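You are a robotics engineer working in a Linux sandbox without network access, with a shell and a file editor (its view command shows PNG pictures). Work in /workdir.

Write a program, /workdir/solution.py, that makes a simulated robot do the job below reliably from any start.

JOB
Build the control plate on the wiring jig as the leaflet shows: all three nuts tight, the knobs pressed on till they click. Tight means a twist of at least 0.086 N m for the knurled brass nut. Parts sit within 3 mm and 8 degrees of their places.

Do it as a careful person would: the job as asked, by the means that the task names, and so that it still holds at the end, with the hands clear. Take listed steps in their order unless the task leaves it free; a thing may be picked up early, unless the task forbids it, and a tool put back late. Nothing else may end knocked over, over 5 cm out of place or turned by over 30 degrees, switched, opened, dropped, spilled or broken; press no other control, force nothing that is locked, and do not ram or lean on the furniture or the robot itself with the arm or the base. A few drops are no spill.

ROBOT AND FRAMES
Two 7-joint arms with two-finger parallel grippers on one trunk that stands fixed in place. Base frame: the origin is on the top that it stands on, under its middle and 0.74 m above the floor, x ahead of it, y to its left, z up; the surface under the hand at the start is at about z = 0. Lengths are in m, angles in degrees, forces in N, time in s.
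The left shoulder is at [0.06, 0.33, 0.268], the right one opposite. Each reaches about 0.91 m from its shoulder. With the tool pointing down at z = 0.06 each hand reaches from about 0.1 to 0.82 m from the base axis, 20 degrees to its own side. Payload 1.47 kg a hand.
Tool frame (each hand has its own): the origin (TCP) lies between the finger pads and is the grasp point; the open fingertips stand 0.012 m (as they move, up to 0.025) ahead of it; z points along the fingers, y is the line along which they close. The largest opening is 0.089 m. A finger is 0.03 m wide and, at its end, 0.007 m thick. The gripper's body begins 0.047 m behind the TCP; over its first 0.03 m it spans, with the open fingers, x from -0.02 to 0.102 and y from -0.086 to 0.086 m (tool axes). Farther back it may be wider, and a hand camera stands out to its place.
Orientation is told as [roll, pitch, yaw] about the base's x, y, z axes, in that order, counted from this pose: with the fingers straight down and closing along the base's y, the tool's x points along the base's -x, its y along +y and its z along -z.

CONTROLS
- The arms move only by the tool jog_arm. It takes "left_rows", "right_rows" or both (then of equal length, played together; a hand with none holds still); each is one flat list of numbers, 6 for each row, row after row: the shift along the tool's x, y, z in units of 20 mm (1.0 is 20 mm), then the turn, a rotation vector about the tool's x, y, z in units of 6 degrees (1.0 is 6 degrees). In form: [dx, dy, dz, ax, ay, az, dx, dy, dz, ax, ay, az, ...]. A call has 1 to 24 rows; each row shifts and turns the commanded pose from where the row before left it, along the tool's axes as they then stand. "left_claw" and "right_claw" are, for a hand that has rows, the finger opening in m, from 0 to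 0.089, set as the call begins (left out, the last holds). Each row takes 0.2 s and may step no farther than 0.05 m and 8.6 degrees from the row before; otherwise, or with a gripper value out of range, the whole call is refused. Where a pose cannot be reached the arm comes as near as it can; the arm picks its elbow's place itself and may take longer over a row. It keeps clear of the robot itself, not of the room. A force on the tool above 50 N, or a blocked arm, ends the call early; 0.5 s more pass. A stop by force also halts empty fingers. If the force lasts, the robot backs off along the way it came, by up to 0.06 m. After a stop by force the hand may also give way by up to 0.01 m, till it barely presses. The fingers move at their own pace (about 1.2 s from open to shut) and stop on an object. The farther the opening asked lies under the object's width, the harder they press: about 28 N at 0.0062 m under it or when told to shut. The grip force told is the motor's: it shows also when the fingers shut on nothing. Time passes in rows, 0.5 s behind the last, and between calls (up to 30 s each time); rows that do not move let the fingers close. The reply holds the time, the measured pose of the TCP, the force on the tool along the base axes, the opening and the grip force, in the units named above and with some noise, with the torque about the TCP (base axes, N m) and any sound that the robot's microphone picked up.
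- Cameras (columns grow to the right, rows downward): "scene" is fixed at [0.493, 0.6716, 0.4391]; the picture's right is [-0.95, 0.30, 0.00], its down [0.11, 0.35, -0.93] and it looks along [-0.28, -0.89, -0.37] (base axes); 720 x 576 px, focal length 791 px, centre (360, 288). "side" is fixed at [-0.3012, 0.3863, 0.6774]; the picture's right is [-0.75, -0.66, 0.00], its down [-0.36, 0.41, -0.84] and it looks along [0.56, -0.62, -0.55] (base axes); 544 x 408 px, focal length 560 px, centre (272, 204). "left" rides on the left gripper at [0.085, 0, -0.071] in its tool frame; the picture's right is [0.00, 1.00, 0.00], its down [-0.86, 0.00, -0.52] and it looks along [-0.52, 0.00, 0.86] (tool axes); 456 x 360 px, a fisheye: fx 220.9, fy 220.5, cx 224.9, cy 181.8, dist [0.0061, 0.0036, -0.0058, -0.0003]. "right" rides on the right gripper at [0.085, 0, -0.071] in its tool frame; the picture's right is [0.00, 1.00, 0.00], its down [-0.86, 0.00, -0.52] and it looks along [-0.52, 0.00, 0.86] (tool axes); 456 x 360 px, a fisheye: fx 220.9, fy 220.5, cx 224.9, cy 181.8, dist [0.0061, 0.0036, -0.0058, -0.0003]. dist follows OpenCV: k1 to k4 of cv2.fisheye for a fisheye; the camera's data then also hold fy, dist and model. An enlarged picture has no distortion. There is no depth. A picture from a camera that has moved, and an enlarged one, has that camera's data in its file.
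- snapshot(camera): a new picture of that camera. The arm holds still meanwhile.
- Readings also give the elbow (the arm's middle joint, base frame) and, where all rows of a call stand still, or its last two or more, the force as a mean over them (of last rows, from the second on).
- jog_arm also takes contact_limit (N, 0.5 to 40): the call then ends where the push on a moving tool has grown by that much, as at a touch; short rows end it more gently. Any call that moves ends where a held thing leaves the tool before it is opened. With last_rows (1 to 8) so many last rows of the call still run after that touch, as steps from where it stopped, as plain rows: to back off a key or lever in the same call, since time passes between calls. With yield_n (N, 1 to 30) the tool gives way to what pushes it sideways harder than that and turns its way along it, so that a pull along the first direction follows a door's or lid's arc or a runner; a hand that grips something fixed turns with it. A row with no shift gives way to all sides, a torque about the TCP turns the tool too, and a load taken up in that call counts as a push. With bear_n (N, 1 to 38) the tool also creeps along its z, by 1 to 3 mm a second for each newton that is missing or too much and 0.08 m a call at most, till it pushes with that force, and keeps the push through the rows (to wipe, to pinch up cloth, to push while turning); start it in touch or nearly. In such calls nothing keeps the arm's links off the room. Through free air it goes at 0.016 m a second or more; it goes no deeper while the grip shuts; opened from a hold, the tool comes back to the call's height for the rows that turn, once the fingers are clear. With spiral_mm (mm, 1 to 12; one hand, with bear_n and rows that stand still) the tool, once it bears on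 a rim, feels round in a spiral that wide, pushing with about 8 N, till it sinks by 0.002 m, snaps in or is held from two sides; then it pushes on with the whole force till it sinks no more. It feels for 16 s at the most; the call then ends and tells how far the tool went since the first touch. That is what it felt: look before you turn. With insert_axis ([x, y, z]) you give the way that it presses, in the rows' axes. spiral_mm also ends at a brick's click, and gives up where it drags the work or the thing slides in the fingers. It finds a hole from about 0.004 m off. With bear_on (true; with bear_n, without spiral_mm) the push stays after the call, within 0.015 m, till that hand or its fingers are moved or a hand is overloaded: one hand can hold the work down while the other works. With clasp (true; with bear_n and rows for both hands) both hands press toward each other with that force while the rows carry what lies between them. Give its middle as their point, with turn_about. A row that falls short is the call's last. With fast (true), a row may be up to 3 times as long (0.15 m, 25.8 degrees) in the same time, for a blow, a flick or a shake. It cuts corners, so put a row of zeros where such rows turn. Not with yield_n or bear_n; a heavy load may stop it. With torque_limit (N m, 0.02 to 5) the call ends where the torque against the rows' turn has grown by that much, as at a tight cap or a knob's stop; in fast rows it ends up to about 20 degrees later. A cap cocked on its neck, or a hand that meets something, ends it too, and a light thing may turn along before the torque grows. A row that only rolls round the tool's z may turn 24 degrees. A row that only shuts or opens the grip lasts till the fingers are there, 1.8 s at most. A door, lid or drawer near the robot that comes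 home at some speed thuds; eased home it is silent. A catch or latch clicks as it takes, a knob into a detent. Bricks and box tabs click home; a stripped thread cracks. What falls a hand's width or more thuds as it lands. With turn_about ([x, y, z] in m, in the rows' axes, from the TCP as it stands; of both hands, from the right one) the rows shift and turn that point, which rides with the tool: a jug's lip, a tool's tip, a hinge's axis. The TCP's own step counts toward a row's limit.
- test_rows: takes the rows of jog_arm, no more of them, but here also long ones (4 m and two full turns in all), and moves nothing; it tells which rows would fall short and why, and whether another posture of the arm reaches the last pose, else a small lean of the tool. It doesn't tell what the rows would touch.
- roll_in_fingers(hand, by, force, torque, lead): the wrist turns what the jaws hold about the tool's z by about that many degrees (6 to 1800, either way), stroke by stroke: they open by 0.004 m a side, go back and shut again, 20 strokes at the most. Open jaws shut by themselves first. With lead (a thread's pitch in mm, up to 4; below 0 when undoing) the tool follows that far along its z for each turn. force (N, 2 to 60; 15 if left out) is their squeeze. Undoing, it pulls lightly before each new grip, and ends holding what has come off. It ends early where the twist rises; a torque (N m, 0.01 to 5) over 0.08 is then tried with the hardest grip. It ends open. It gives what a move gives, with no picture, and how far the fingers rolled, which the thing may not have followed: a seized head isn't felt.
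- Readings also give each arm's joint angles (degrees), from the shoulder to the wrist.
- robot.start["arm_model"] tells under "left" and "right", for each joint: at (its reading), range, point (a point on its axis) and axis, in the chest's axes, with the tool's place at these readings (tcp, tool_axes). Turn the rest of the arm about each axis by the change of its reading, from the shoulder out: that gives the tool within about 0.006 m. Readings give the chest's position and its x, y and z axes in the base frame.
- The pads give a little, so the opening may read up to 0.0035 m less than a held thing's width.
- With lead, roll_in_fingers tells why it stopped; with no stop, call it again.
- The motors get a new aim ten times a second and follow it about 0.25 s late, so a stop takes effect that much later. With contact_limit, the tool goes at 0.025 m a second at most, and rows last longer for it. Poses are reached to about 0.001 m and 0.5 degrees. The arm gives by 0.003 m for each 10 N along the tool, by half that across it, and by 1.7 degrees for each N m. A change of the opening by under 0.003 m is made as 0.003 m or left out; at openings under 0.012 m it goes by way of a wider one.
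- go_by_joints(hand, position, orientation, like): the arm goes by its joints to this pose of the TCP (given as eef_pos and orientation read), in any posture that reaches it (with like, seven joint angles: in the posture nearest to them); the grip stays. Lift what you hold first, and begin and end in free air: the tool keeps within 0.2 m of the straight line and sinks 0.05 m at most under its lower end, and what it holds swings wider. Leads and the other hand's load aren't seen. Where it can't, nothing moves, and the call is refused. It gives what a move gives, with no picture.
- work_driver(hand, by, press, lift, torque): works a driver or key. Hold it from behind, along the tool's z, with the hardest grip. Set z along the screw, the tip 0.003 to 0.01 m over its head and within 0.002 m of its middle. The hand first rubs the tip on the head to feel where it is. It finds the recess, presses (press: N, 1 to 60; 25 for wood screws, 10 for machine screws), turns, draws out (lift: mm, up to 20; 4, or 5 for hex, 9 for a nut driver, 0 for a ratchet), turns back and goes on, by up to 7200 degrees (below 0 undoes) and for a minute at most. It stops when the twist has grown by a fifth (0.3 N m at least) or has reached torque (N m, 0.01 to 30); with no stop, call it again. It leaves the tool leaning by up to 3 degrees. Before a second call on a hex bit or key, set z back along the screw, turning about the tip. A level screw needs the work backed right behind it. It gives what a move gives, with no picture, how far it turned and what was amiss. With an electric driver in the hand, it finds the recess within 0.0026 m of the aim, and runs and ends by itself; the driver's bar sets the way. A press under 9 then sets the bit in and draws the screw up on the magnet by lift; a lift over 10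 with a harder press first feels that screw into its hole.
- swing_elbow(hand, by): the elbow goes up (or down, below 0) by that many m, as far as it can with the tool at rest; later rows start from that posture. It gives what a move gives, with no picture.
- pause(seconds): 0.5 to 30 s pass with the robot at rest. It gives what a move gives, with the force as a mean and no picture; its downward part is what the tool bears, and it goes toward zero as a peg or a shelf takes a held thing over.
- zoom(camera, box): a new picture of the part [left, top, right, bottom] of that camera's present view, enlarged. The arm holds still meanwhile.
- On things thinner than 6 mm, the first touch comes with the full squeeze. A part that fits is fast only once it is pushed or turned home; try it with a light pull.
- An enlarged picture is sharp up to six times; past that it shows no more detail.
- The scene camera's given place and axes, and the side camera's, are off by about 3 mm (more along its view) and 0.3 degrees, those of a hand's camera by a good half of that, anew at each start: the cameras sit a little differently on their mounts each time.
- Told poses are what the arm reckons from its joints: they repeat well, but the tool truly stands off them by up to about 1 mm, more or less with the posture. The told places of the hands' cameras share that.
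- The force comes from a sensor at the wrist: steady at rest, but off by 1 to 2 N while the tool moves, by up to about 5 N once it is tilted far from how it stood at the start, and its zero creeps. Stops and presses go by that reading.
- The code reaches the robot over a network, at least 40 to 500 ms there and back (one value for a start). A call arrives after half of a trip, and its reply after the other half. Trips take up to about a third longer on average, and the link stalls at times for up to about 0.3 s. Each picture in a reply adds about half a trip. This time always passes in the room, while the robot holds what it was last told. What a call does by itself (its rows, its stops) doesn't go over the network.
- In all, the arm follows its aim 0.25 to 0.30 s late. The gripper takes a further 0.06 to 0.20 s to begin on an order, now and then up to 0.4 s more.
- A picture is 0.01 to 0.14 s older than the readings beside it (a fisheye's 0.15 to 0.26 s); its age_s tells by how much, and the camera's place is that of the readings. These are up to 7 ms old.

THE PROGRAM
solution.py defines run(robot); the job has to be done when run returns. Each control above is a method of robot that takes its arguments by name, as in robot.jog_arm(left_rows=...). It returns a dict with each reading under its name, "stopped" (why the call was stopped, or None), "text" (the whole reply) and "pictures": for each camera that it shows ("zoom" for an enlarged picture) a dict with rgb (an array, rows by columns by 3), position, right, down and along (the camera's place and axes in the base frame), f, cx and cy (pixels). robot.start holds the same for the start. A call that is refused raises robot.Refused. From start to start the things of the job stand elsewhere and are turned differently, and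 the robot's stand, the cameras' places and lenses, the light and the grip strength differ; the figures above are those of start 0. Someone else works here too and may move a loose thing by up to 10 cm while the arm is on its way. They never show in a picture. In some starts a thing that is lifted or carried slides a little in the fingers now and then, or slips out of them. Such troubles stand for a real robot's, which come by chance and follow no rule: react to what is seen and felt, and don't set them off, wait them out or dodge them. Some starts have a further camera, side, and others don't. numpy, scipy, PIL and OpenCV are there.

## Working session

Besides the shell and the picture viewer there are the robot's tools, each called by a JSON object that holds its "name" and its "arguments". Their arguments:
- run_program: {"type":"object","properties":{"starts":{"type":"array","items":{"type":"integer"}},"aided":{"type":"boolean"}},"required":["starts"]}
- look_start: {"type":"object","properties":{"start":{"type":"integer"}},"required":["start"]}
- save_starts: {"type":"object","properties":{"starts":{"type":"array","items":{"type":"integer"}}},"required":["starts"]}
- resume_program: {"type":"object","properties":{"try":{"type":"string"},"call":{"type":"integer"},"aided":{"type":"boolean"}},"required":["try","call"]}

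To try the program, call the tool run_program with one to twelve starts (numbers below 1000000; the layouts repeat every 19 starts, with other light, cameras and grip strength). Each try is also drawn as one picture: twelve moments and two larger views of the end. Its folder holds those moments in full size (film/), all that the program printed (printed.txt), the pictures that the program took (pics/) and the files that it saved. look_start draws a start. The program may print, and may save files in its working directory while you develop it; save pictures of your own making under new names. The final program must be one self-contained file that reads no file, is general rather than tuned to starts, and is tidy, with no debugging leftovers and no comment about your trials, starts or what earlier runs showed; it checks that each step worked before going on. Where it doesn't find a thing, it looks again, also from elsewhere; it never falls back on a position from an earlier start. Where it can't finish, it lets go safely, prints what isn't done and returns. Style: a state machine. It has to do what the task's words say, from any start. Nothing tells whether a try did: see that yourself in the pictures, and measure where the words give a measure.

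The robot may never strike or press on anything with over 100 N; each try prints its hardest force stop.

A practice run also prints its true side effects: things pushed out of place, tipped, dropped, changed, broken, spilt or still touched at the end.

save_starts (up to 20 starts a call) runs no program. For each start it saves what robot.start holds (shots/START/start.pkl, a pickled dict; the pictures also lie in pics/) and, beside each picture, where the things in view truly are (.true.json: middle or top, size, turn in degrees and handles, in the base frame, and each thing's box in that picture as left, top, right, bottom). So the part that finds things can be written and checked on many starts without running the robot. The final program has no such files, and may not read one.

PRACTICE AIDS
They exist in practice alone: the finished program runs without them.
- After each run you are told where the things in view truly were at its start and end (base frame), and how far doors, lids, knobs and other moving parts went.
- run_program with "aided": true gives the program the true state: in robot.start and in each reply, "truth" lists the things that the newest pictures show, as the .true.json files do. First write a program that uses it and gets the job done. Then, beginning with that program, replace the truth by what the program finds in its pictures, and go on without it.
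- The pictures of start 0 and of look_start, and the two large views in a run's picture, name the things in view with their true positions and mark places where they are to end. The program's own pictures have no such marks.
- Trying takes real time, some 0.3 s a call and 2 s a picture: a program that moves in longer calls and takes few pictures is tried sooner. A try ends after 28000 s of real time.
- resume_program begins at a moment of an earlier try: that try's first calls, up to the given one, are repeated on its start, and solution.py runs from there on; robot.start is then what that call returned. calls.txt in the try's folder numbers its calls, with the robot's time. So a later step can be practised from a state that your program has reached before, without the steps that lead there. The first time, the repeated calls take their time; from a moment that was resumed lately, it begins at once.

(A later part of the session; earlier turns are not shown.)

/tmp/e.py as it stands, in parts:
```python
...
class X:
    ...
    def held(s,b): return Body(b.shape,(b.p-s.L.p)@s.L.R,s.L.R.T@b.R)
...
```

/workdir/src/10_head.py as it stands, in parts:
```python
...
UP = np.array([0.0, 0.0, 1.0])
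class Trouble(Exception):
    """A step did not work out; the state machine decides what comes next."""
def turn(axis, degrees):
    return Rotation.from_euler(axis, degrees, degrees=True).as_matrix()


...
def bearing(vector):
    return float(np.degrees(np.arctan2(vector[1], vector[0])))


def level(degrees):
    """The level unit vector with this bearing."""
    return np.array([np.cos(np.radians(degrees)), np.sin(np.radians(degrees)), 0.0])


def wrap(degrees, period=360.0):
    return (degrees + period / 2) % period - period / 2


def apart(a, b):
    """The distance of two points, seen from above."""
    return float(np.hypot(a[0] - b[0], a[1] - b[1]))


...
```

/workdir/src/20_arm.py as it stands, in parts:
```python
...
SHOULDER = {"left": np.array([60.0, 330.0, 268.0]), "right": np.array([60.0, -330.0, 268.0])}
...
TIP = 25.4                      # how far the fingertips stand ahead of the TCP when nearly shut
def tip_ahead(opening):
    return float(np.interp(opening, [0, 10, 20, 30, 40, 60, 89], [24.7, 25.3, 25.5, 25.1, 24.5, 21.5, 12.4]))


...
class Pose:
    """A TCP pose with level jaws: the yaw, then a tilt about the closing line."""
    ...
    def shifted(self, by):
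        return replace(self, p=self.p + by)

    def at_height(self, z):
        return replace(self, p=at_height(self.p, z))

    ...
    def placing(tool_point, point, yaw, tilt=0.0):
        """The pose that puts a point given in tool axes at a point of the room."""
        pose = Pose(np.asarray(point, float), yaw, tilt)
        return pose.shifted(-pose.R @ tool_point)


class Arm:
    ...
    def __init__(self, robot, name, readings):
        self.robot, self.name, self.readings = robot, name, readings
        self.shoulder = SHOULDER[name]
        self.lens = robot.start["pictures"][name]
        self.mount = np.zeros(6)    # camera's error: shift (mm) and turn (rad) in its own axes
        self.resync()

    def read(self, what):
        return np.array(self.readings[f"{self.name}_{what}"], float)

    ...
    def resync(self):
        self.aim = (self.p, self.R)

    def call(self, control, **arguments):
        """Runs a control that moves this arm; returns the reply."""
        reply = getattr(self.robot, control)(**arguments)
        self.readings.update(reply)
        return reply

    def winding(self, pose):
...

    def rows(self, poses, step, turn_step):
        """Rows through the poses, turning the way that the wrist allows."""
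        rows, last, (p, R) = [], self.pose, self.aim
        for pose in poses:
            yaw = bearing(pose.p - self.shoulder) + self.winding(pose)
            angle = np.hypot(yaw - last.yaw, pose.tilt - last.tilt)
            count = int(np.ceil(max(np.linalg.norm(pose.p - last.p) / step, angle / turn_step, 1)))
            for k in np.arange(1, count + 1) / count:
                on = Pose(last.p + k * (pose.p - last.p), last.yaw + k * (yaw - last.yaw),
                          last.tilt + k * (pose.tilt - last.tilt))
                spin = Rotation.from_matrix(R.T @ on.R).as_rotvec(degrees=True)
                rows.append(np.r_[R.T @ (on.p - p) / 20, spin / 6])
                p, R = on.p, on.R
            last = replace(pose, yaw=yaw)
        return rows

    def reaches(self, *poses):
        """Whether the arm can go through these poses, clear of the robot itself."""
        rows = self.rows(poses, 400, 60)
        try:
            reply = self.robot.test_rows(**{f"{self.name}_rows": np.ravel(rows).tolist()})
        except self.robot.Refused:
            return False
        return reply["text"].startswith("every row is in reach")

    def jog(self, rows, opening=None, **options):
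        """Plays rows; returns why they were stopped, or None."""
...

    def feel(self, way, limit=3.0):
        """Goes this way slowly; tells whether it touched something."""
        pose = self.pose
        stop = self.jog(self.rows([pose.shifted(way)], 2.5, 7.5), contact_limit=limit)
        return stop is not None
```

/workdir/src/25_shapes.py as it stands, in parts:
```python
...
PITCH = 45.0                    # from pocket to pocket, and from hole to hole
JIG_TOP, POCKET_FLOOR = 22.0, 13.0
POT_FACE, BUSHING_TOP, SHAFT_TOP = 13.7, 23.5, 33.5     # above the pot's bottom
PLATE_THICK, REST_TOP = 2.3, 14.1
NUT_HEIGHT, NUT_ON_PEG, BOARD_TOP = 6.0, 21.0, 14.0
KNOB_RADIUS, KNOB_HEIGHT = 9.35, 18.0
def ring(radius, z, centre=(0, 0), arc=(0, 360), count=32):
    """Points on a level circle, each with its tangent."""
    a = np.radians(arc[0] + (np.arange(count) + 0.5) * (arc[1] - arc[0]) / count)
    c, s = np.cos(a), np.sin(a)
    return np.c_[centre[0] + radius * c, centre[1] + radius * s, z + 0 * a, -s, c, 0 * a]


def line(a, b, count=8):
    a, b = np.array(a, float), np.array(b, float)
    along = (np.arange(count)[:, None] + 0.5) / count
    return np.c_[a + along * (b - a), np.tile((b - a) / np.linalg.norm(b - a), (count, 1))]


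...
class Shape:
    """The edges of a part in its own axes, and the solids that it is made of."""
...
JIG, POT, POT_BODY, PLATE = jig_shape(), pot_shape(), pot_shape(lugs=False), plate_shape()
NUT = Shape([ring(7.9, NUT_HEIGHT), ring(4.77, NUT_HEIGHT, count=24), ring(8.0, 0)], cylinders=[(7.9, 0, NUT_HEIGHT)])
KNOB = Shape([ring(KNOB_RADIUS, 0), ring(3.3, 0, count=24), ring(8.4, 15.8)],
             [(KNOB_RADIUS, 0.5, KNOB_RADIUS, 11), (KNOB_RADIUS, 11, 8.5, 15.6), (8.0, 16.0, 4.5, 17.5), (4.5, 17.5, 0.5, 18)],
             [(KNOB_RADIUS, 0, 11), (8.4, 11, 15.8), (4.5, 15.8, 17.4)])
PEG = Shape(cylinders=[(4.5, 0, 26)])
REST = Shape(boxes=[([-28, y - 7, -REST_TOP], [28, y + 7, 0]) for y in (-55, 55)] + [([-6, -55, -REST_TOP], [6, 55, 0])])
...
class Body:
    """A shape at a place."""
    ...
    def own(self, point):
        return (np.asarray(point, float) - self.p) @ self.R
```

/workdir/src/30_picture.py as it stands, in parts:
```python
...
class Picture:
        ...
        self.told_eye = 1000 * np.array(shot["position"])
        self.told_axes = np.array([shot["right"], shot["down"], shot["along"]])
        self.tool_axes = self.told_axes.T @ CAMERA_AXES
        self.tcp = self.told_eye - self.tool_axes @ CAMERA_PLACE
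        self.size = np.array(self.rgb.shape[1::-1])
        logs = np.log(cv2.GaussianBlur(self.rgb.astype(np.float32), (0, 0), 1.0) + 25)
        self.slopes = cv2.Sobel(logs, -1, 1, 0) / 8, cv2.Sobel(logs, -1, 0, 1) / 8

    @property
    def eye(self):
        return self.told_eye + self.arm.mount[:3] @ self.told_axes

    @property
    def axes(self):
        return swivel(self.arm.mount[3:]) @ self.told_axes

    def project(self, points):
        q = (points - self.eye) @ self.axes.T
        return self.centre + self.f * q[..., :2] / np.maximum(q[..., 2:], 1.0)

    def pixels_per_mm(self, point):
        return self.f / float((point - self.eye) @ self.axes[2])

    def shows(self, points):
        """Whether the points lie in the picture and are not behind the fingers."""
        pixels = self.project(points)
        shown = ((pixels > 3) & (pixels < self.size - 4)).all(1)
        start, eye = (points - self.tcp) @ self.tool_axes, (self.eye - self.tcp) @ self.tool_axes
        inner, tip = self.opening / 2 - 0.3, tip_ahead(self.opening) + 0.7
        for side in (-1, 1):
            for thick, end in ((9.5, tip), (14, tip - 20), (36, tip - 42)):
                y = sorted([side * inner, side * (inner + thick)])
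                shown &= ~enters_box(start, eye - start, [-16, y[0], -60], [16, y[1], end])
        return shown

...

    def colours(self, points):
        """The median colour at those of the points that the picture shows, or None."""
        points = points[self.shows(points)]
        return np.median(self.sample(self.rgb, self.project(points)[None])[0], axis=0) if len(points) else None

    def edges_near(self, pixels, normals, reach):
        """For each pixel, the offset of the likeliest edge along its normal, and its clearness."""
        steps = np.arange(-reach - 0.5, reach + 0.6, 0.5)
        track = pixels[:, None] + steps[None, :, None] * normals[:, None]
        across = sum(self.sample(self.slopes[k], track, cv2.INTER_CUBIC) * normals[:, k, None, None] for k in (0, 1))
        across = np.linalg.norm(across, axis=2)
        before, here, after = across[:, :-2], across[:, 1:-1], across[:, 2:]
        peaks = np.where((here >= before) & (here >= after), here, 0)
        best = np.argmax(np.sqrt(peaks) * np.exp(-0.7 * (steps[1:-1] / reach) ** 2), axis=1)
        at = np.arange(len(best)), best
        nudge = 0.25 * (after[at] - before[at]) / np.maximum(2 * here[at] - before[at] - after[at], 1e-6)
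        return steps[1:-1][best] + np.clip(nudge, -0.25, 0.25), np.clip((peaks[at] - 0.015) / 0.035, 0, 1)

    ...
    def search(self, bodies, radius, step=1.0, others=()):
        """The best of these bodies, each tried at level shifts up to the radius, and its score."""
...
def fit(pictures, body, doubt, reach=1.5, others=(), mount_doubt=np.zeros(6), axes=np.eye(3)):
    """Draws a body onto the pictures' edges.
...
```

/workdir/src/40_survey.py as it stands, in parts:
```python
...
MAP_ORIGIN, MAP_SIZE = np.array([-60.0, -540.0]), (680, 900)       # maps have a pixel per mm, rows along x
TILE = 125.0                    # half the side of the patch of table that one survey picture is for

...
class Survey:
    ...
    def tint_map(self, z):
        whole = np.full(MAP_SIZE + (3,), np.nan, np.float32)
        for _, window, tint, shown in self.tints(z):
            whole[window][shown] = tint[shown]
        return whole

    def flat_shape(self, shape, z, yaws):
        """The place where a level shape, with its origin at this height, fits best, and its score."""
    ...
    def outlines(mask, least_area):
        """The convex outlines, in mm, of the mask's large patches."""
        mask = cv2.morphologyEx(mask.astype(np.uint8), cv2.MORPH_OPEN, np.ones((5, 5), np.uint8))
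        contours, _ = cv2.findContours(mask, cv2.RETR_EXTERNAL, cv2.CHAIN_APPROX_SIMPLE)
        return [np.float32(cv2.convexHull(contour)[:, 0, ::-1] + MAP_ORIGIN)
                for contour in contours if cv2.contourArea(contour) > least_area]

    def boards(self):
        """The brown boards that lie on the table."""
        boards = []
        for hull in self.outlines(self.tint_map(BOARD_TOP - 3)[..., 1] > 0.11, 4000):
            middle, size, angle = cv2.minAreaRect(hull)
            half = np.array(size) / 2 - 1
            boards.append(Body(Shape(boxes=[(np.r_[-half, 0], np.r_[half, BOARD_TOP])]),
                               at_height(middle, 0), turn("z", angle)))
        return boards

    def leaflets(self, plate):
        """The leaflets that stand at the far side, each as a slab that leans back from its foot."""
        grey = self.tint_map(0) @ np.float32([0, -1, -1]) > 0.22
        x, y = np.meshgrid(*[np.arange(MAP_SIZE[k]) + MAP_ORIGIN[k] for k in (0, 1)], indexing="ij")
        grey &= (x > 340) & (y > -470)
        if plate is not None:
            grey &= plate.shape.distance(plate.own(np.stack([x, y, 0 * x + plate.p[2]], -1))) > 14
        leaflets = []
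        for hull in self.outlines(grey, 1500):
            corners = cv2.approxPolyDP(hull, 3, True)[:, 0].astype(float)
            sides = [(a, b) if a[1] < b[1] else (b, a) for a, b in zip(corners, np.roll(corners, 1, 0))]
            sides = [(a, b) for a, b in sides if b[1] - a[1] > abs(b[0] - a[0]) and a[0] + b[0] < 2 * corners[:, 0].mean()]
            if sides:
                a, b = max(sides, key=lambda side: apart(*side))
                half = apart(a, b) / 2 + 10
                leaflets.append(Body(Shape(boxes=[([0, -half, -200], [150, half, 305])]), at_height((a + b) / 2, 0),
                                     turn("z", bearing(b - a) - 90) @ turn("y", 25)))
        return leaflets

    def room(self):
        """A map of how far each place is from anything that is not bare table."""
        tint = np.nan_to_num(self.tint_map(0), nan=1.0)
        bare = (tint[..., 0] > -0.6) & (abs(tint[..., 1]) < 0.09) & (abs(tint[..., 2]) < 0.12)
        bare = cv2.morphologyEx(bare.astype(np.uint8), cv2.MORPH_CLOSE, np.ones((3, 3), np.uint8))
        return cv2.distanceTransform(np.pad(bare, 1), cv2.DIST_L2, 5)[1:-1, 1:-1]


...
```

View /workdir/view/m1.png

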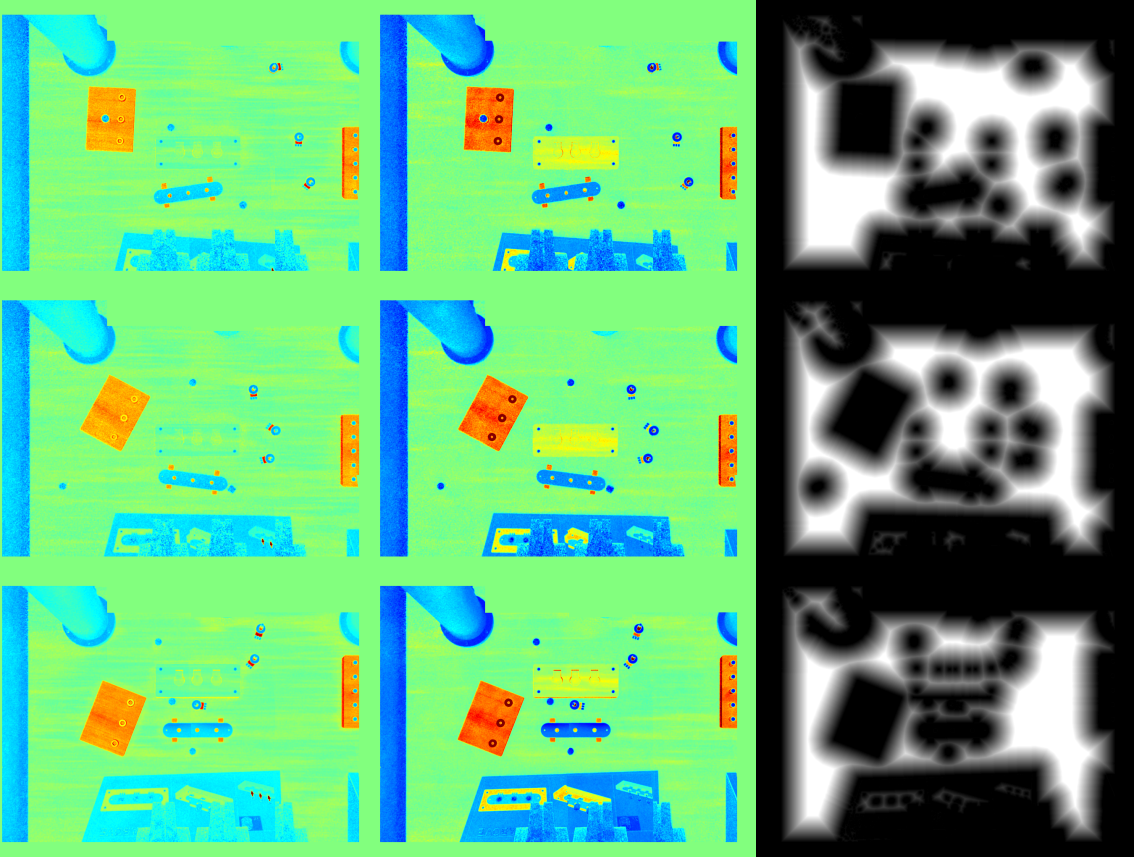

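```bash
cd /workdir && python3 - <<'E'
s=open('src/40_survey.py').read()
s=s.replace("self.outlines(self.tint_map(BOARD_TOP - 3)[..., 1] > 0.11, 4000)","self.outlines((tint[..., 1] > 0.05) & (tint[..., 1] + tint[..., 2] > 0.17), 4000)").replace("        boards = []\n","        boards, tint = [], self.tint_map(BOARD_TOP - 3)\n")
s=s.replace("np.float32([0, -1, -1]) > 0.22","np.float32([0, -1, -1]) > 0.12").replace("        return whole\n","        return cv2.blur(whole, (3, 3))\n")
s=s.replace("whole = np.full(MAP_SIZE + (3,), np.nan, np.float32)","whole = np.full(MAP_SIZE + (3,), UNSEEN, np.float32)").replace("np.nan_to_num(self.tint_map(0), nan=1.0)","self.tint_map(0)")
s=s.replace("TILE = 125.0","UNSEEN = (-2.0, 0.0, 0.0)       # the tint of places that no picture shows\nTILE = 125.0")
open('src/40_survey.py','w').write(s)

s=open('src/20_arm.py').read()
old=s[s.index('    def rows(self'):s.index('    def reaches')]
s=s.replace(old,'''    def path(self, poses, step, turn_step):
        """Small steps through the poses, turning the way that the wrist allows."""
        steps, last = [], self.pose
        for pose in poses:
            yaw = bearing(pose.p - self.shoulder) + self.winding(pose)
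            angle = np.hypot(yaw - last.yaw, pose.tilt - last.tilt)
            count = int(np.ceil(max(np.linalg.norm(pose.p - last.p) / step, angle / turn_step, 1)))
            steps += [Pose(last.p + k * (pose.p - last.p), last.yaw + k * (yaw - last.yaw),
                           last.tilt + k * (pose.tilt - last.tilt)) for k in np.arange(1, count + 1) / count]
            last = steps[-1]
        return steps

    def rows(self, poses, step, turn_step):
        rows, (p, R) = [], self.aim
        for pose in self.path(poses, step, turn_step):
            spin = Rotation.from_matrix(R.T @ pose.R).as_rotvec(degrees=True)
            rows.append(np.r_[R.T @ (pose.p - p) / 20, spin / 6])
            p, R = pose.p, pose.R
        return rows

    def may_reach(self, pose):
        """A quick guess whether the pose is within the arm's span and the wrist's range."""
        flange = pose.p - 247 * pose.R[:, 2]
        outward = level(bearing(flange - self.shoulder))
        across = outward - pose.R[:, 2] * (outward @ pose.R[:, 2])
        wrist = flange - 76 * across / max(np.linalg.norm(across), 1e-6) - self.shoulder
        return 125 < np.hypot(*wrist[:2]) and np.linalg.norm(wrist) < 640 and 15 < self.winding(pose) < 345

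''')
s=s.replace('''        self.readings.update(reply)
        return reply''','''        self.readings.update(reply)
        self.heard += [line for line in reply["text"].splitlines() if line.startswith("heard")]
        return reply''')
s=s.replace("        self.resync()\n\n    def read","        self.heard = []\n        self.resync()\n\n    def read")
s=s.replace('''    @property
    def pose(self):''','''    @property
    def squeezing(self):
        return float(self.read("finger_force")) > 8 and self.opening > 2.5

    @property
    def pose(self):''')
old=s[s.index('    def feel'):]
s=s.replace(old,'''    def feel(self, way, limit=3.0, step=2.5):
        """Goes this way slowly; tells whether it touched something."""
        stop = self.jog(self.rows([self.pose.shifted(way)], step, 7.5), contact_limit=limit)
        if stop and "as much as was asked" not in stop:
            raise Trouble(f"the {self.name} arm was stopped: {stop}")
        return stop is not None

    def bear(self, force, rows=3, **options):
        """Pushes along the fingers with this force; with spiral_mm it feels for a hole meanwhile."""
        self.jog([np.zeros(6)] * rows, bear_n=force, **options)
        self.resync()

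    def rise(self, height):
        """Goes straight up from wherever the tool is, also out of a push."""
        self.jog(self.rows([self.pose.shifted(height * UP)], 10, 7.5) + [np.zeros(6)])

    def in_hand(self, body):
        """A body of the room, told in the tool's axes."""
        return Body(body.shape, (body.p - self.p) @ self.R, self.R.T @ body.R)

    def in_room(self, held):
        return Body(held.shape, self.p + self.R @ held.p, self.R @ held.R)

''')
open('src/20_arm.py','w').write(s)

s=open('src/30_picture.py').read()
s=s.replace('''    def shows(self''','''    def along_ray(self, point, z):
        """The point at height z that looks to be where this one is."""
        return self.eye + (point - self.eye) * (z - self.eye[2]) / (point[2] - self.eye[2])

    def shows(self''')
old=s[s.index('    def colours'):s.index('    def edges_near')]
s=s.replace(old,'')
open('src/30_picture.py','w').write(s)
s=open('src/25_shapes.py').read()
s=s.replace("PEG = Shape","STEM = Shape([ring(4.5, BUSHING_TOP, count=16), ring(2.3, SHAFT_TOP, count=12), ring(5.0, 16.2, count=16)],\n             [(4.5, 17, 4.5, 22.5), (3.0, 24.5, 3.0, 32)], [(4.5, 16.2, BUSHING_TOP), (3.0, BUSHING_TOP, SHAFT_TOP - 0.6)])\nSTEM_WITH_NUT = Shape([ring(7.9, 22.6), ring(4.77, 22.6), ring(2.3, SHAFT_TOP, count=12)],\n                      [(3.0, 24.5, 3.0, 32)], [(7.9, 16.6, 22.6), (3.0, BUSHING_TOP, SHAFT_TOP - 0.6)])\nPEG = Shape")
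s=s.replace('''        return (np.asarray(point, float) - self.p) @ self.R
''','''        return (np.asarray(point, float) - self.p) @ self.R

    def distance(self, points):
        return self.shape.distance(self.own(points))
''')
open('src/25_shapes.py','w').write(s)
s=open('src/40_survey.py').read().replace("plate.shape.distance(plate.own(np.stack([x, y, 0 * x + plate.p[2]], -1)))","plate.distance(np.stack([x, y, 0 * x + plate.p[2]], -1))")
open('src/40_survey.py','w').write(s)
E
cat > src/50_bench.py <<'E'

# ------------------------------------------------------------------ what lies on the table

@dataclass(frozen=True)
class Kind:
    shape: Shape
    grip_z: float               # the height on its axis at which it is held
    width: float                # between the jaws
    radius: float               # takes in the whole part
    count: int


KINDS = {"pot": Kind(POT, 18.6, 9.0, 24.0, 3), "plate": Kind(PLATE, PLATE_THICK / 2, 34.0, 88.0, 1),
         "nut": Kind(NUT, NUT_HEIGHT / 2, 16.4, 10.0, 3), "knob": Kind(KNOB, KNOB_HEIGHT / 2, 18.7, 14.0, 3)}
WALL = Body(Shape(boxes=[([-900, -900, -900], [2000, -545, 2000])]), np.zeros(3))


@dataclass(eq=False)
class Thing:
    """A loose part."""
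    kind: str
    body: Body
    floor: float                # the height of what it stands on
    score: float = 1.0          # how well its outline fitted the picture
    spoilt: list = field(default_factory=list)      # grasps that ran into something

    @property
    def middle(self):
        return self.body.point([0, 0, KINDS[self.kind].grip_z])

    @property
    def posture(self):
        return "upright" if self.body.lean < 45 else "lying" if self.body.lean < 135 else "inverted"


def resting_poses(kind):
    """The ways a part can rest, in groups of one height: shape, height of its middle, rotations."""
    lying = [turn("z", yaw) @ turn("y", 90) for yaw in range(0, 360, 15)]
    if kind == "knob":
        return [(KNOB, 9.0, [np.eye(3)]), (KNOB, 9.0, [turn("x", 180)]), (KNOB, KNOB_RADIUS, lying)]
    if kind == "pot":
        return [(POT_BODY, 18.6, [np.eye(3)]), (POT_BODY, 12.1, lying)]
    return [(NUT, 3.0, [np.eye(3)])]


class Bench:
    """What is known of the table and of the work on the jig."""

    def __init__(self):
        self.jig = self.rest = self.room = None
        self.boards, self.leaflets, self.pegs, self.loose = [], [], [], []
        self.fitted = {kind: {} for kind in KINDS}      # for each kind, the bodies by pocket

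    def pocket(self, slot, z):
        return at_height(self.jig.point([0, PITCH * slot, 0]), z + self.jig.p[2] - JIG_TOP)

    def built(self):
        return [body for bodies in self.fitted.values() for body in bodies.values()]

    def obstacles(self, but=None):
        fixed = [self.jig, WALL] + [self.rest] * (self.rest is not None) + self.boards + self.leaflets + self.pegs
        return fixed + self.built() + [thing.body for thing in self.loose if thing is not but]

    def floors(self, kind, picture, point, middle):
        """The heights on which a part, whose middle is this high and is seen at this point, may stand."""
        plates = [thing.body for thing in self.loose if thing.kind == "plate"] + list(self.fitted["plate"].values())
        tops = [(BOARD_TOP, board) for board in self.boards] + [(JIG_TOP, self.jig)]
        tops += [(plate.p[2] + PLATE_THICK, plate) for plate in plates]
        floors, buried = [], False
        for top, support in tops:
            if support.distance(at_height(picture.along_ray(point, top + middle), top - 1)) < 2:
                floors.append(top)
            buried |= support.distance(at_height(picture.along_ray(point, middle), top - 1)) == 0
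        if kind == "nut" and BOARD_TOP in floors:
            floors.append(NUT_ON_PEG)
        if kind == "pot" and JIG_TOP in floors:
            floors += [POCKET_FLOOR, 17.5]
        return floors + [0.0] * (not buried or not floors)

    def recognise(self, kind, picture, point, radius):
        """The part of this kind that fits the picture best near this point, in any resting pose."""
        best, others = None, [self.jig] + self.boards
        step = max(0.6, 1.6 / picture.pixels_per_mm(point))
        for shape, middle, rotations in resting_poses(kind):
            for floor in self.floors(kind, picture, point, middle):
                centre = picture.along_ray(point, floor + middle)
                bodies = [Body(shape, centre - KINDS[kind].grip_z * R[:, 2], R) for R in rotations]
                body, _ = picture.search(bodies, radius, step, others)
                upright_pot = kind == "pot" and len(rotations) == 1
                if upright_pot:
                    bodies = [Body(POT, body.p, turn("z", yaw)) for yaw in range(0, 360, 8)]
                    body, _ = picture.search(bodies, step, step, others)
                body = fit([picture], body, [2, 2, 0, 0, 0, 8 * (upright_pot or len(rotations) > 1)], others=others)
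                score = picture.support(body, others)
                if best is None or score > best.score:
                    best = Thing(kind, body, floor, score)
        return best

    def take_in(self, survey):
        """Replaces what was known of the loose things by what the survey shows."""
        self.loose, self.boards, self.room = [], survey.boards(), survey.room()
        plate = None if self.fitted["plate"] else self.find_plate(survey)
        if plate is not None:
            self.loose.append(plate)
            if abs(plate.floor - REST_TOP) < 1:
                self.rest = replace(plate.body, shape=REST)
        self.leaflets = survey.leaflets(plate and plate.body)
        for kind in ("knob", "pot", "nut"):
            for _, point, picture in survey.spots(kind)[:10]:
                if not self.explains(picture, point):
                    thing = self.recognise(kind, picture, point, 7)
                    if thing.score > 0.3:
                        self.loose.append(thing)
        self.pegs = [peg for peg in self.pegs if any(board.distance(peg.p) == 0 for board in self.boards)]
        self.pegs += [Body(PEG, at_height(thing.body.p, 1)) for thing in self.loose
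                      if thing.kind == "nut" and thing.floor > 10 and self.jig.distance(at_height(thing.body.p, 5)) > 0]

    def find_plate(self, survey):
        body, score = survey.flat_shape(PLATE, REST_TOP, range(-90, 90, 3))
        return Thing("plate", body, REST_TOP, score) if score > 0.5 else None

    def explains(self, picture, point):
        """Whether something known already lies where the picture shows this point."""
        ray = np.array([picture.along_ray(point, z) for z in range(2, 58, 4)])
        small = [thing.body for thing in self.loose if thing.kind != "plate"]
        small += [body for body in self.built() if body.shape is not PLATE]
        return (any(body.distance(ray).min() < 1 for body in small)
                or any(leaflet.distance(ray[0]) == 0 for leaflet in self.leaflets)
                or any(apart(point, shoulder) < 75 for shoulder in SHOULDER.values()) or point[1] < -520)

    def free_spots(self, but, radius):
        """Places on the bare table with this much room around them, the handiest first."""
        spots = np.array([[x, y, 3.0] for x in range(160, 480, 20) for y in range(-320, 260, 20)])
        rows, columns = np.round(spots[:, :2] - MAP_ORIGIN).astype(int).T
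        room = np.min([self.room[rows, columns]] + [body.distance(spots) for body in self.obstacles(but)], axis=0)
        reach = np.hypot(*(spots - SHOULDER["left"])[:, :2].T)
        cost = abs(reach - 430) / 8 - np.minimum(room, radius + 45)
        chosen = []
        for k in np.argsort(cost):
            if room[k] > radius and 260 < reach[k] < 640 and all(apart(spots[k], other) > 55 for other in chosen):
                chosen.append(at_height(spots[k], 0))
        return chosen

E
cat > src/60_plan.py <<'E'

# ------------------------------------------------------------------ planning grasps and ways

TRAVEL_HEIGHT = 108.0           # of the TCP: what it carries then clears the finished plate
HOVER = 42.0                    # how far above a grasp the hand takes its last look
FLIP_FROM, FLIP_TO = 60.0, -20.0        # tilts that tip a held part over; it settles the rest by itself


def hand_points(opening):
    """Points on the outside of the fingers, the gripper, its camera and the wrist, in tool axes."""
    tip, points = tip_ahead(opening), []
    for side, up in product((-1, 1), (0, 5, 10, 16, 23, 32, 42)):
        inner, link = opening / 2, np.interp(up, [0, 25, 45], [7, 13, 20])
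        points += [[x, side * (inner + y), tip - up] for x in (-15, -10, -5, 0, 5, 10, 15) for y in (0, 7)]
        points += [[x, side * (inner + link), tip - up] for x in (-8, 0, 8)]
    points += product((-27, 0, 27), (-68, -34, 0, 34, 68), (-42,))
    points += product((-38, 0, 38), (-52, 0, 52), (-100, -150))
    points += product((-60,), (-20, 20), (-82, -128))
    points += product((66, 104), (-18, 18), (-56, -94))
    rings = [ring(radius, z, count=20)[:, :3] for radius, z in ((60, -170), (110, -200), (126, -247), (110, -295))]
    return np.concatenate([np.array(points, float)] + rings)


def clearance(poses, opening, obstacles):
    """For each pose, how far the hand stays from the obstacles."""
    own = hand_points(opening)
    points = np.array([pose.p + own @ pose.R.T for pose in poses])
    return np.min([body.distance(points).min(1) for body in obstacles], axis=0)


def lowest_corner(pose):
    return pose.p[2] + TIP * pose.R[2, 2] - 15 * abs(pose.R[2, 0])


@dataclass
class Grasp:
    pose: Pose
    opening: float
    cost: float
    then_tilt: float            # the tilt at which the part is put down again, if it must be


def holds_for(thing):
    """The ways to hold a part: yaw, tilt, shift along the pads, the tilt to put it down with, and a cost."""
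    around, slants = range(0, 360, 15), (12, -12, 22, -22, 34, 45)
    if thing.kind == "plate":
        return [(thing.body.yaw + side, 0, shift, 0, abs(shift) / 25) for side in (90, 270) for shift in range(-32, 33, 4)]
    if thing.posture == "upright":
        shifts = (0,) if thing.kind == "pot" else (0, 4, -4, 8, -8, 10, -10)
        lugs = {yaw: abs(wrap(yaw - thing.body.yaw - 180)) / 120 * (thing.kind == "pot") for yaw in around}
        return ([(yaw, 0, shift, 0, lugs[yaw] + abs(shift) / 4) for yaw in around for shift in shifts]
                + [(yaw, tilt, 0, tilt, 10 + abs(tilt) / 10) for yaw in around for tilt in slants])
    if thing.posture == "inverted":
        flips, sides = around, around
    else:
        top = bearing(thing.body.R[:, 2])
        flips, sides = [top], [top + quarter for quarter in (0, 90, 180, 270)]
    holds = [(yaw, tilt, 0, tilt + FLIP_TO - FLIP_FROM, (FLIP_FROM - tilt) / 4) for yaw in flips for tilt in (FLIP_FROM, 50)]
    if thing.kind == "pot":
        return holds + [(flips[0], tilt, 0, tilt, 10) for tilt in (40, 25)]
    holds += [(yaw, 0, shift, 0, 10 + abs(shift) / 4) for yaw in sides for shift in (0, 4, -4, 8, -8, 10, -10)]
    return holds + [(yaw, tilt, 0, tilt, 12 + abs(tilt) / 10) for yaw in sides for tilt in slants]


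def grasp_pose(thing, yaw, tilt, shift):
    """Level pads overlap the part's middle; tilted ones hold it near their lower corner."""
    overlap = {"pot": 18.6 - POT_FACE, "plate": 2.6, "nut": 1.8, "knob": 4.5}[thing.kind]
    if tilt:
        shift, overlap = (-8, 3.5) if thing.kind == "knob" else (-10, 1.2)
        shift *= np.sign(tilt)
    pose = Pose.placing([shift, 0, TIP - overlap], thing.middle, yaw, tilt)
    ground = BOARD_TOP if thing.floor == NUT_ON_PEG else 0 if thing.floor == REST_TOP else thing.floor
    return pose.shifted(max(0, ground + 1.2 - lowest_corner(pose)) * UP)


def grasps_for(thing, arm, bench):
    """The grasps that keep the hand clear of other things, the best first."""
    holds = [(grasp_pose(thing, *hold[:3]), *hold[3:]) for hold in holds_for(thing)]
    holds = [hold for hold in holds if arm.may_reach(hold[0]) and not any(
        abs(wrap(hold[0].yaw - bad.yaw, 180)) < 25 and apart(hold[0].p, bad.p) < 6 for bad in thing.spoilt)]
    if thing.kind == "pot":
        holds = [hold for hold in holds if hold[0].tilt or 25 < SIDE_OF(bench, hold[0].yaw - thing.body.yaw) < 335]
    if not holds:
        return []
    grasps, here = [], arm.pose
    for play, penalty in ((10, 0), (5.5, 2)):
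        opening = KINDS[thing.kind].width + play
        gaps = clearance([hold[0] for hold in holds], opening, bench.obstacles(thing))
        for (pose, then_tilt, cost), gap in zip(holds, gaps):
            winding = arm.winding(pose)
            awkward = max(0, abs(winding - 180) - 110) / 40 + abs(winding - arm.winding(here)) / 400
            if gap > 1:
                grasps.append(Grasp(pose, opening, cost + penalty + awkward + 1.5 * max(0, 5 - gap), then_tilt))
    return sorted(grasps, key=lambda grasp: grasp.cost)


def SIDE_OF(bench, yaw_on_pot):
    """The left wrist's winding when a pot, held at this yaw from its lugs, is over the jig."""
    return (bench.jig.yaw + yaw_on_pot - bearing(bench.jig.p - SHOULDER["left"])) % 360


def find_way(arm, bench, goal, *then):
    """Poses that lead over everything to the goal, from where the arm can go on as given; or None."""
    here, obstacles = arm.pose, bench.obstacles() if bench.jig else [WALL]
    hub = at_height(arm.shoulder + 430 * level(-55 if arm.name == "left" else 40), 0)
    for height, by_hub in ((TRAVEL_HEIGHT, False), (TRAVEL_HEIGHT + 70, True)):
        up, over = (pose.at_height(max(pose.p[2], height)) for pose in (here, goal))
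        way = [up, over]
        if by_hub:
            heading = bearing(hub - arm.shoulder)
            way[1:1] = [Pose(at_height(hub, pose.p[2]), heading + np.clip(arm.winding(pose), 20, 340)) for pose in way]
        steps = [step for step in arm.path(way, 40, 20) if step.p[2] >= height]
        margin = min(10.0, 0.9 * clearance([up, over], 30, obstacles).min())
        if clearance(steps, 30, obstacles).min() > margin and arm.reaches(*way, goal, *then):
            return way + [goal]
    return None

E
sed -i 's/SIDE_OF/winding_at_jig/' src/60_plan.py
```

```text
(no output)
```

```bash
cd /workdir; cat build.sh; wc -l src/*.py; cat src/10_head.py src/20_arm.py
```

```text
#!/bin/sh
# usage: build.sh [experiment file appended at the end]
cd /workdir; cat src/*.py $1 > solution.py; python3 -m py_compile solution.py
   50 src/10_head.py
  209 src/20_arm.py
  158 src/25_shapes.py
  146 src/30_picture.py
  139 src/40_survey.py
  143 src/50_bench.py
  117 src/60_plan.py
  962 total
"""Builds the control plate on the wiring jig: pots, plate, nuts, knobs.

The left hand does the assembly and finds everything with its own camera; the
right hand only fetches what the left cannot reach.  Lengths are in mm, angles
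in degrees, forces in N, all in the base frame unless a name says otherwise.
"""
from dataclasses import dataclass, field, replace
from itertools import product

import cv2
import numpy as np
from scipy.spatial.transform import Rotation

UP = np.array([0.0, 0.0, 1.0])


class Trouble(Exception):
    """A step did not work out; the state machine decides what comes next."""


def turn(axis, degrees):
    return Rotation.from_euler(axis, degrees, degrees=True).as_matrix()


def swivel(vector):
    """The rotation matrix of a rotation vector in radians."""
    return Rotation.from_rotvec(vector).as_matrix()


def bearing(vector):
    return float(np.degrees(np.arctan2(vector[1], vector[0])))


def level(degrees):
    """The level unit vector with this bearing."""
    return np.array([np.cos(np.radians(degrees)), np.sin(np.radians(degrees)), 0.0])


def wrap(degrees, period=360.0):
    return (degrees + period / 2) % period - period / 2


def apart(a, b):
    """The distance of two points, seen from above."""
    return float(np.hypot(a[0] - b[0], a[1] - b[1]))


def at_height(point, z):
    return np.array([point[0], point[1], z], float)


# ------------------------------------------------------------------ the arms

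SHOULDER = {"left": np.array([60.0, 330.0, 268.0]), "right": np.array([60.0, -330.0, 268.0])}
FINGERS_DOWN = np.diag([-1.0, 1.0, -1.0])
CAMERA_PLACE = np.array([85.0, 0.0, -71.0])
CAMERA_AXES = np.array([[0.0, 1.0, 0.0], [-0.8553, 0.0, -0.5183], [-0.5183, 0.0, 0.8553]])
TIP = 25.4                      # how far the fingertips stand ahead of the TCP when nearly shut


def tip_ahead(opening):
    return float(np.interp(opening, [0, 10, 20, 30, 40, 60, 89], [24.7, 25.3, 25.5, 25.1, 24.5, 21.5, 12.4]))


@dataclass
class Pose:
    """A TCP pose with level jaws: the yaw, then a tilt about the closing line."""
    p: np.ndarray
    yaw: float
    tilt: float = 0.0

    @property
    def R(self):
        return turn("z", self.yaw) @ turn("y", self.tilt) @ FINGERS_DOWN

    def shifted(self, by):
        return replace(self, p=self.p + by)

    def at_height(self, z):
        return replace(self, p=at_height(self.p, z))

    @staticmethod
    def placing(tool_point, point, yaw, tilt=0.0):
        """The pose that puts a point given in tool axes at a point of the room."""
        pose = Pose(np.asarray(point, float), yaw, tilt)
        return pose.shifted(-pose.R @ tool_point)


class Arm:
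    """One arm with its gripper and camera; it keeps track of the commanded pose."""

    def __init__(self, robot, name, readings):
        self.robot, self.name, self.readings = robot, name, readings
        self.shoulder = SHOULDER[name]
        self.lens = robot.start["pictures"][name]
        self.mount = np.zeros(6)    # camera's error: shift (mm) and turn (rad) in its own axes
        self.heard = []
        self.resync()

    def read(self, what):
        return np.array(self.readings[f"{self.name}_{what}"], float)

    @property
    def p(self):
        return 1000 * self.read("eef_pos")

    @property
    def R(self):
        return turn("xyz", self.read("orientation")) @ FINGERS_DOWN

    @property
    def opening(self):
        return 1000 * float(self.read("width"))

    @property
    def squeezing(self):
        return float(self.read("finger_force")) > 8 and self.opening > 2.5

    @property
    def pose(self):
        """The commanded pose, its yaw counted the way that the wrist is wound."""
        p, R = self.aim
        yaw = bearing(R[:, 1]) - 90
        wrist = self.read("joint angles")[6] * (1 if self.name == "left" else -1)
        wound = bearing(p - self.shoulder) + 180 + wrist
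        tilt = np.degrees(np.arctan2(R[2, 0], -R[2, 2]))
        return Pose(p.copy(), wound + wrap(yaw - wound), float(tilt))

    def resync(self):
        self.aim = (self.p, self.R)

    def call(self, control, **arguments):
        """Runs a control that moves this arm; returns the reply."""
        reply = getattr(self.robot, control)(**arguments)
        self.readings.update(reply)
        self.heard += [line for line in reply["text"].splitlines() if line.startswith("heard")]
        return reply

    def winding(self, pose):
        """The pose's yaw from the arm's heading; the wrist allows 5 to 355."""
        return (pose.yaw - bearing(pose.p - self.shoulder)) % 360

    def path(self, poses, step, turn_step):
        """Small steps through the poses, turning the way that the wrist allows."""
        steps, last = [], self.pose
        for pose in poses:
            yaw = bearing(pose.p - self.shoulder) + self.winding(pose)
            angle = np.hypot(yaw - last.yaw, pose.tilt - last.tilt)
            count = int(np.ceil(max(np.linalg.norm(pose.p - last.p) / step, angle / turn_step, 1)))
            steps += [Pose(last.p + k * (pose.p - last.p), last.yaw + k * (yaw - last.yaw),
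                           last.tilt + k * (pose.tilt - last.tilt)) for k in np.arange(1, count + 1) / count]
            last = steps[-1]
        return steps

    def rows(self, poses, step, turn_step):
        rows, (p, R) = [], self.aim
        for pose in self.path(poses, step, turn_step):
            spin = Rotation.from_matrix(R.T @ pose.R).as_rotvec(degrees=True)
            rows.append(np.r_[R.T @ (pose.p - p) / 20, spin / 6])
            p, R = pose.p, pose.R
        return rows

    def may_reach(self, pose):
        """A quick guess whether the pose is within the arm's span and the wrist's range."""
        flange = pose.p - 247 * pose.R[:, 2]
        outward = level(bearing(flange - self.shoulder))
        across = outward - pose.R[:, 2] * (outward @ pose.R[:, 2])
        wrist = flange - 76 * across / max(np.linalg.norm(across), 1e-6) - self.shoulder
        return 125 < np.hypot(*wrist[:2]) and np.linalg.norm(wrist) < 640 and 15 < self.winding(pose) < 345

    def reaches(self, *poses):
        """Whether the arm can go through these poses, clear of the robot itself."""
        rows = self.rows(poses, 400, 60)
        try:
            reply = self.robot.test_rows(**{f"{self.name}_rows": np.ravel(rows).tolist()})
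        except self.robot.Refused:
            return False
        return reply["text"].startswith("every row is in reach")

    def jog(self, rows, opening=None, **options):
        """Plays rows; returns why they were stopped, or None."""
        if opening is not None:
            options[f"{self.name}_claw"] = opening / 1000
        for first in range(0, len(rows), 24):
            part = rows[first:first + 24]
            stop = self.call("jog_arm", **{f"{self.name}_rows": np.ravel(part).tolist()}, **options)["stopped"]
            start = self.aim[0]
            p, R = self.aim
            for row in part:
                p, R = p + 20 * R @ row[:3], R @ swivel(np.radians(6 * row[3:]))
            if stop and "on the row's line" in stop:
                way = (p - start) / max(np.linalg.norm(p - start), 1e-9)
                p = start + way * (way @ (self.p - start))
            self.aim = (p, R)
            astray = np.linalg.norm(p - self.p) > 5 or Rotation.from_matrix(R.T @ self.R).magnitude() > 0.035
            if astray or (stop and "on the row's line" not in stop):
                self.resync()
            if stop or astray:
                return stop or "fell short"
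        return None

    def move(self, *poses, step=40.0, opening=None):
        """Goes through the poses in free air."""
        stop = self.jog(self.rows(poses, step, 7.5) + [np.zeros(6)], opening)
        if stop:
            raise Trouble(f"the {self.name} arm was stopped: {stop}")

    def grip(self, opening):
        self.jog([np.zeros(6)], opening)

    def look(self, points):
        """An enlarged picture that takes in these points of the room."""
        q = (np.asarray(points, float) - self.p - self.R @ CAMERA_PLACE) @ self.R @ CAMERA_AXES.T
        off_axis = np.maximum(np.hypot(q[:, 0], q[:, 1]), 1e-9)
        angle = np.arctan2(off_axis, q[:, 2])
        radius = angle * (1 + np.polyval(np.r_[self.lens["dist"][::-1], 0], angle ** 2))
        pixels = [self.lens["cx"], self.lens["cy"]] + self.lens["f"] * q[:, :2] * (radius / off_axis)[:, None]
        size = np.array(self.lens["rgb"].shape[1::-1], float)
        half = np.clip(np.ptp(pixels, axis=0).max() / 2, size[0] / 12, size[1] / 2)
        middle = np.clip((pixels.min(0) + pixels.max(0)) / 2, half, size - half)
        reply = self.robot.zoom(camera=self.name, box=np.r_[middle - half, middle + half].tolist())
        return Picture(reply["pictures"]["zoom"], self)

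    def look_at(self, point, radius):
        return self.look(np.asarray(point) + radius * np.r_[np.eye(3), -np.eye(3)])

    def settle(self, pose, within=0.3, tries=5):
        """Goes to the pose and trims away what the joints' friction leaves of the way."""
        aim = pose
        for _ in range(tries):
            self.move(aim)
            miss = self.p - pose.p
            if np.hypot(*miss[:2]) < within:
                break
            aim = aim.shifted(-0.6 * miss)

    def feel(self, way, limit=3.0, step=2.5):
        """Goes this way slowly; tells whether it touched something."""
        stop = self.jog(self.rows([self.pose.shifted(way)], step, 7.5), contact_limit=limit)
        if stop and "as much as was asked" not in stop:
            raise Trouble(f"the {self.name} arm was stopped: {stop}")
        return stop is not None

    def bear(self, force, rows=3, **options):
        """Pushes along the fingers with this force; with spiral_mm it feels for a hole meanwhile."""
        self.jog([np.zeros(6)] * rows, bear_n=force, **options)
        self.resync()

    def rise(self, height):
        """Goes straight up from wherever the tool is, also out of a push."""
        self.jog(self.rows([self.pose.shifted(height * UP)], 10, 7.5) + [np.zeros(6)])

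    def in_hand(self, body):
        """A body of the room, told in the tool's axes."""
        return Body(body.shape, (body.p - self.p) @ self.R, self.R.T @ body.R)

    def in_room(self, held):
        return Body(held.shape, self.p + self.R @ held.p, self.R @ held.R)
```

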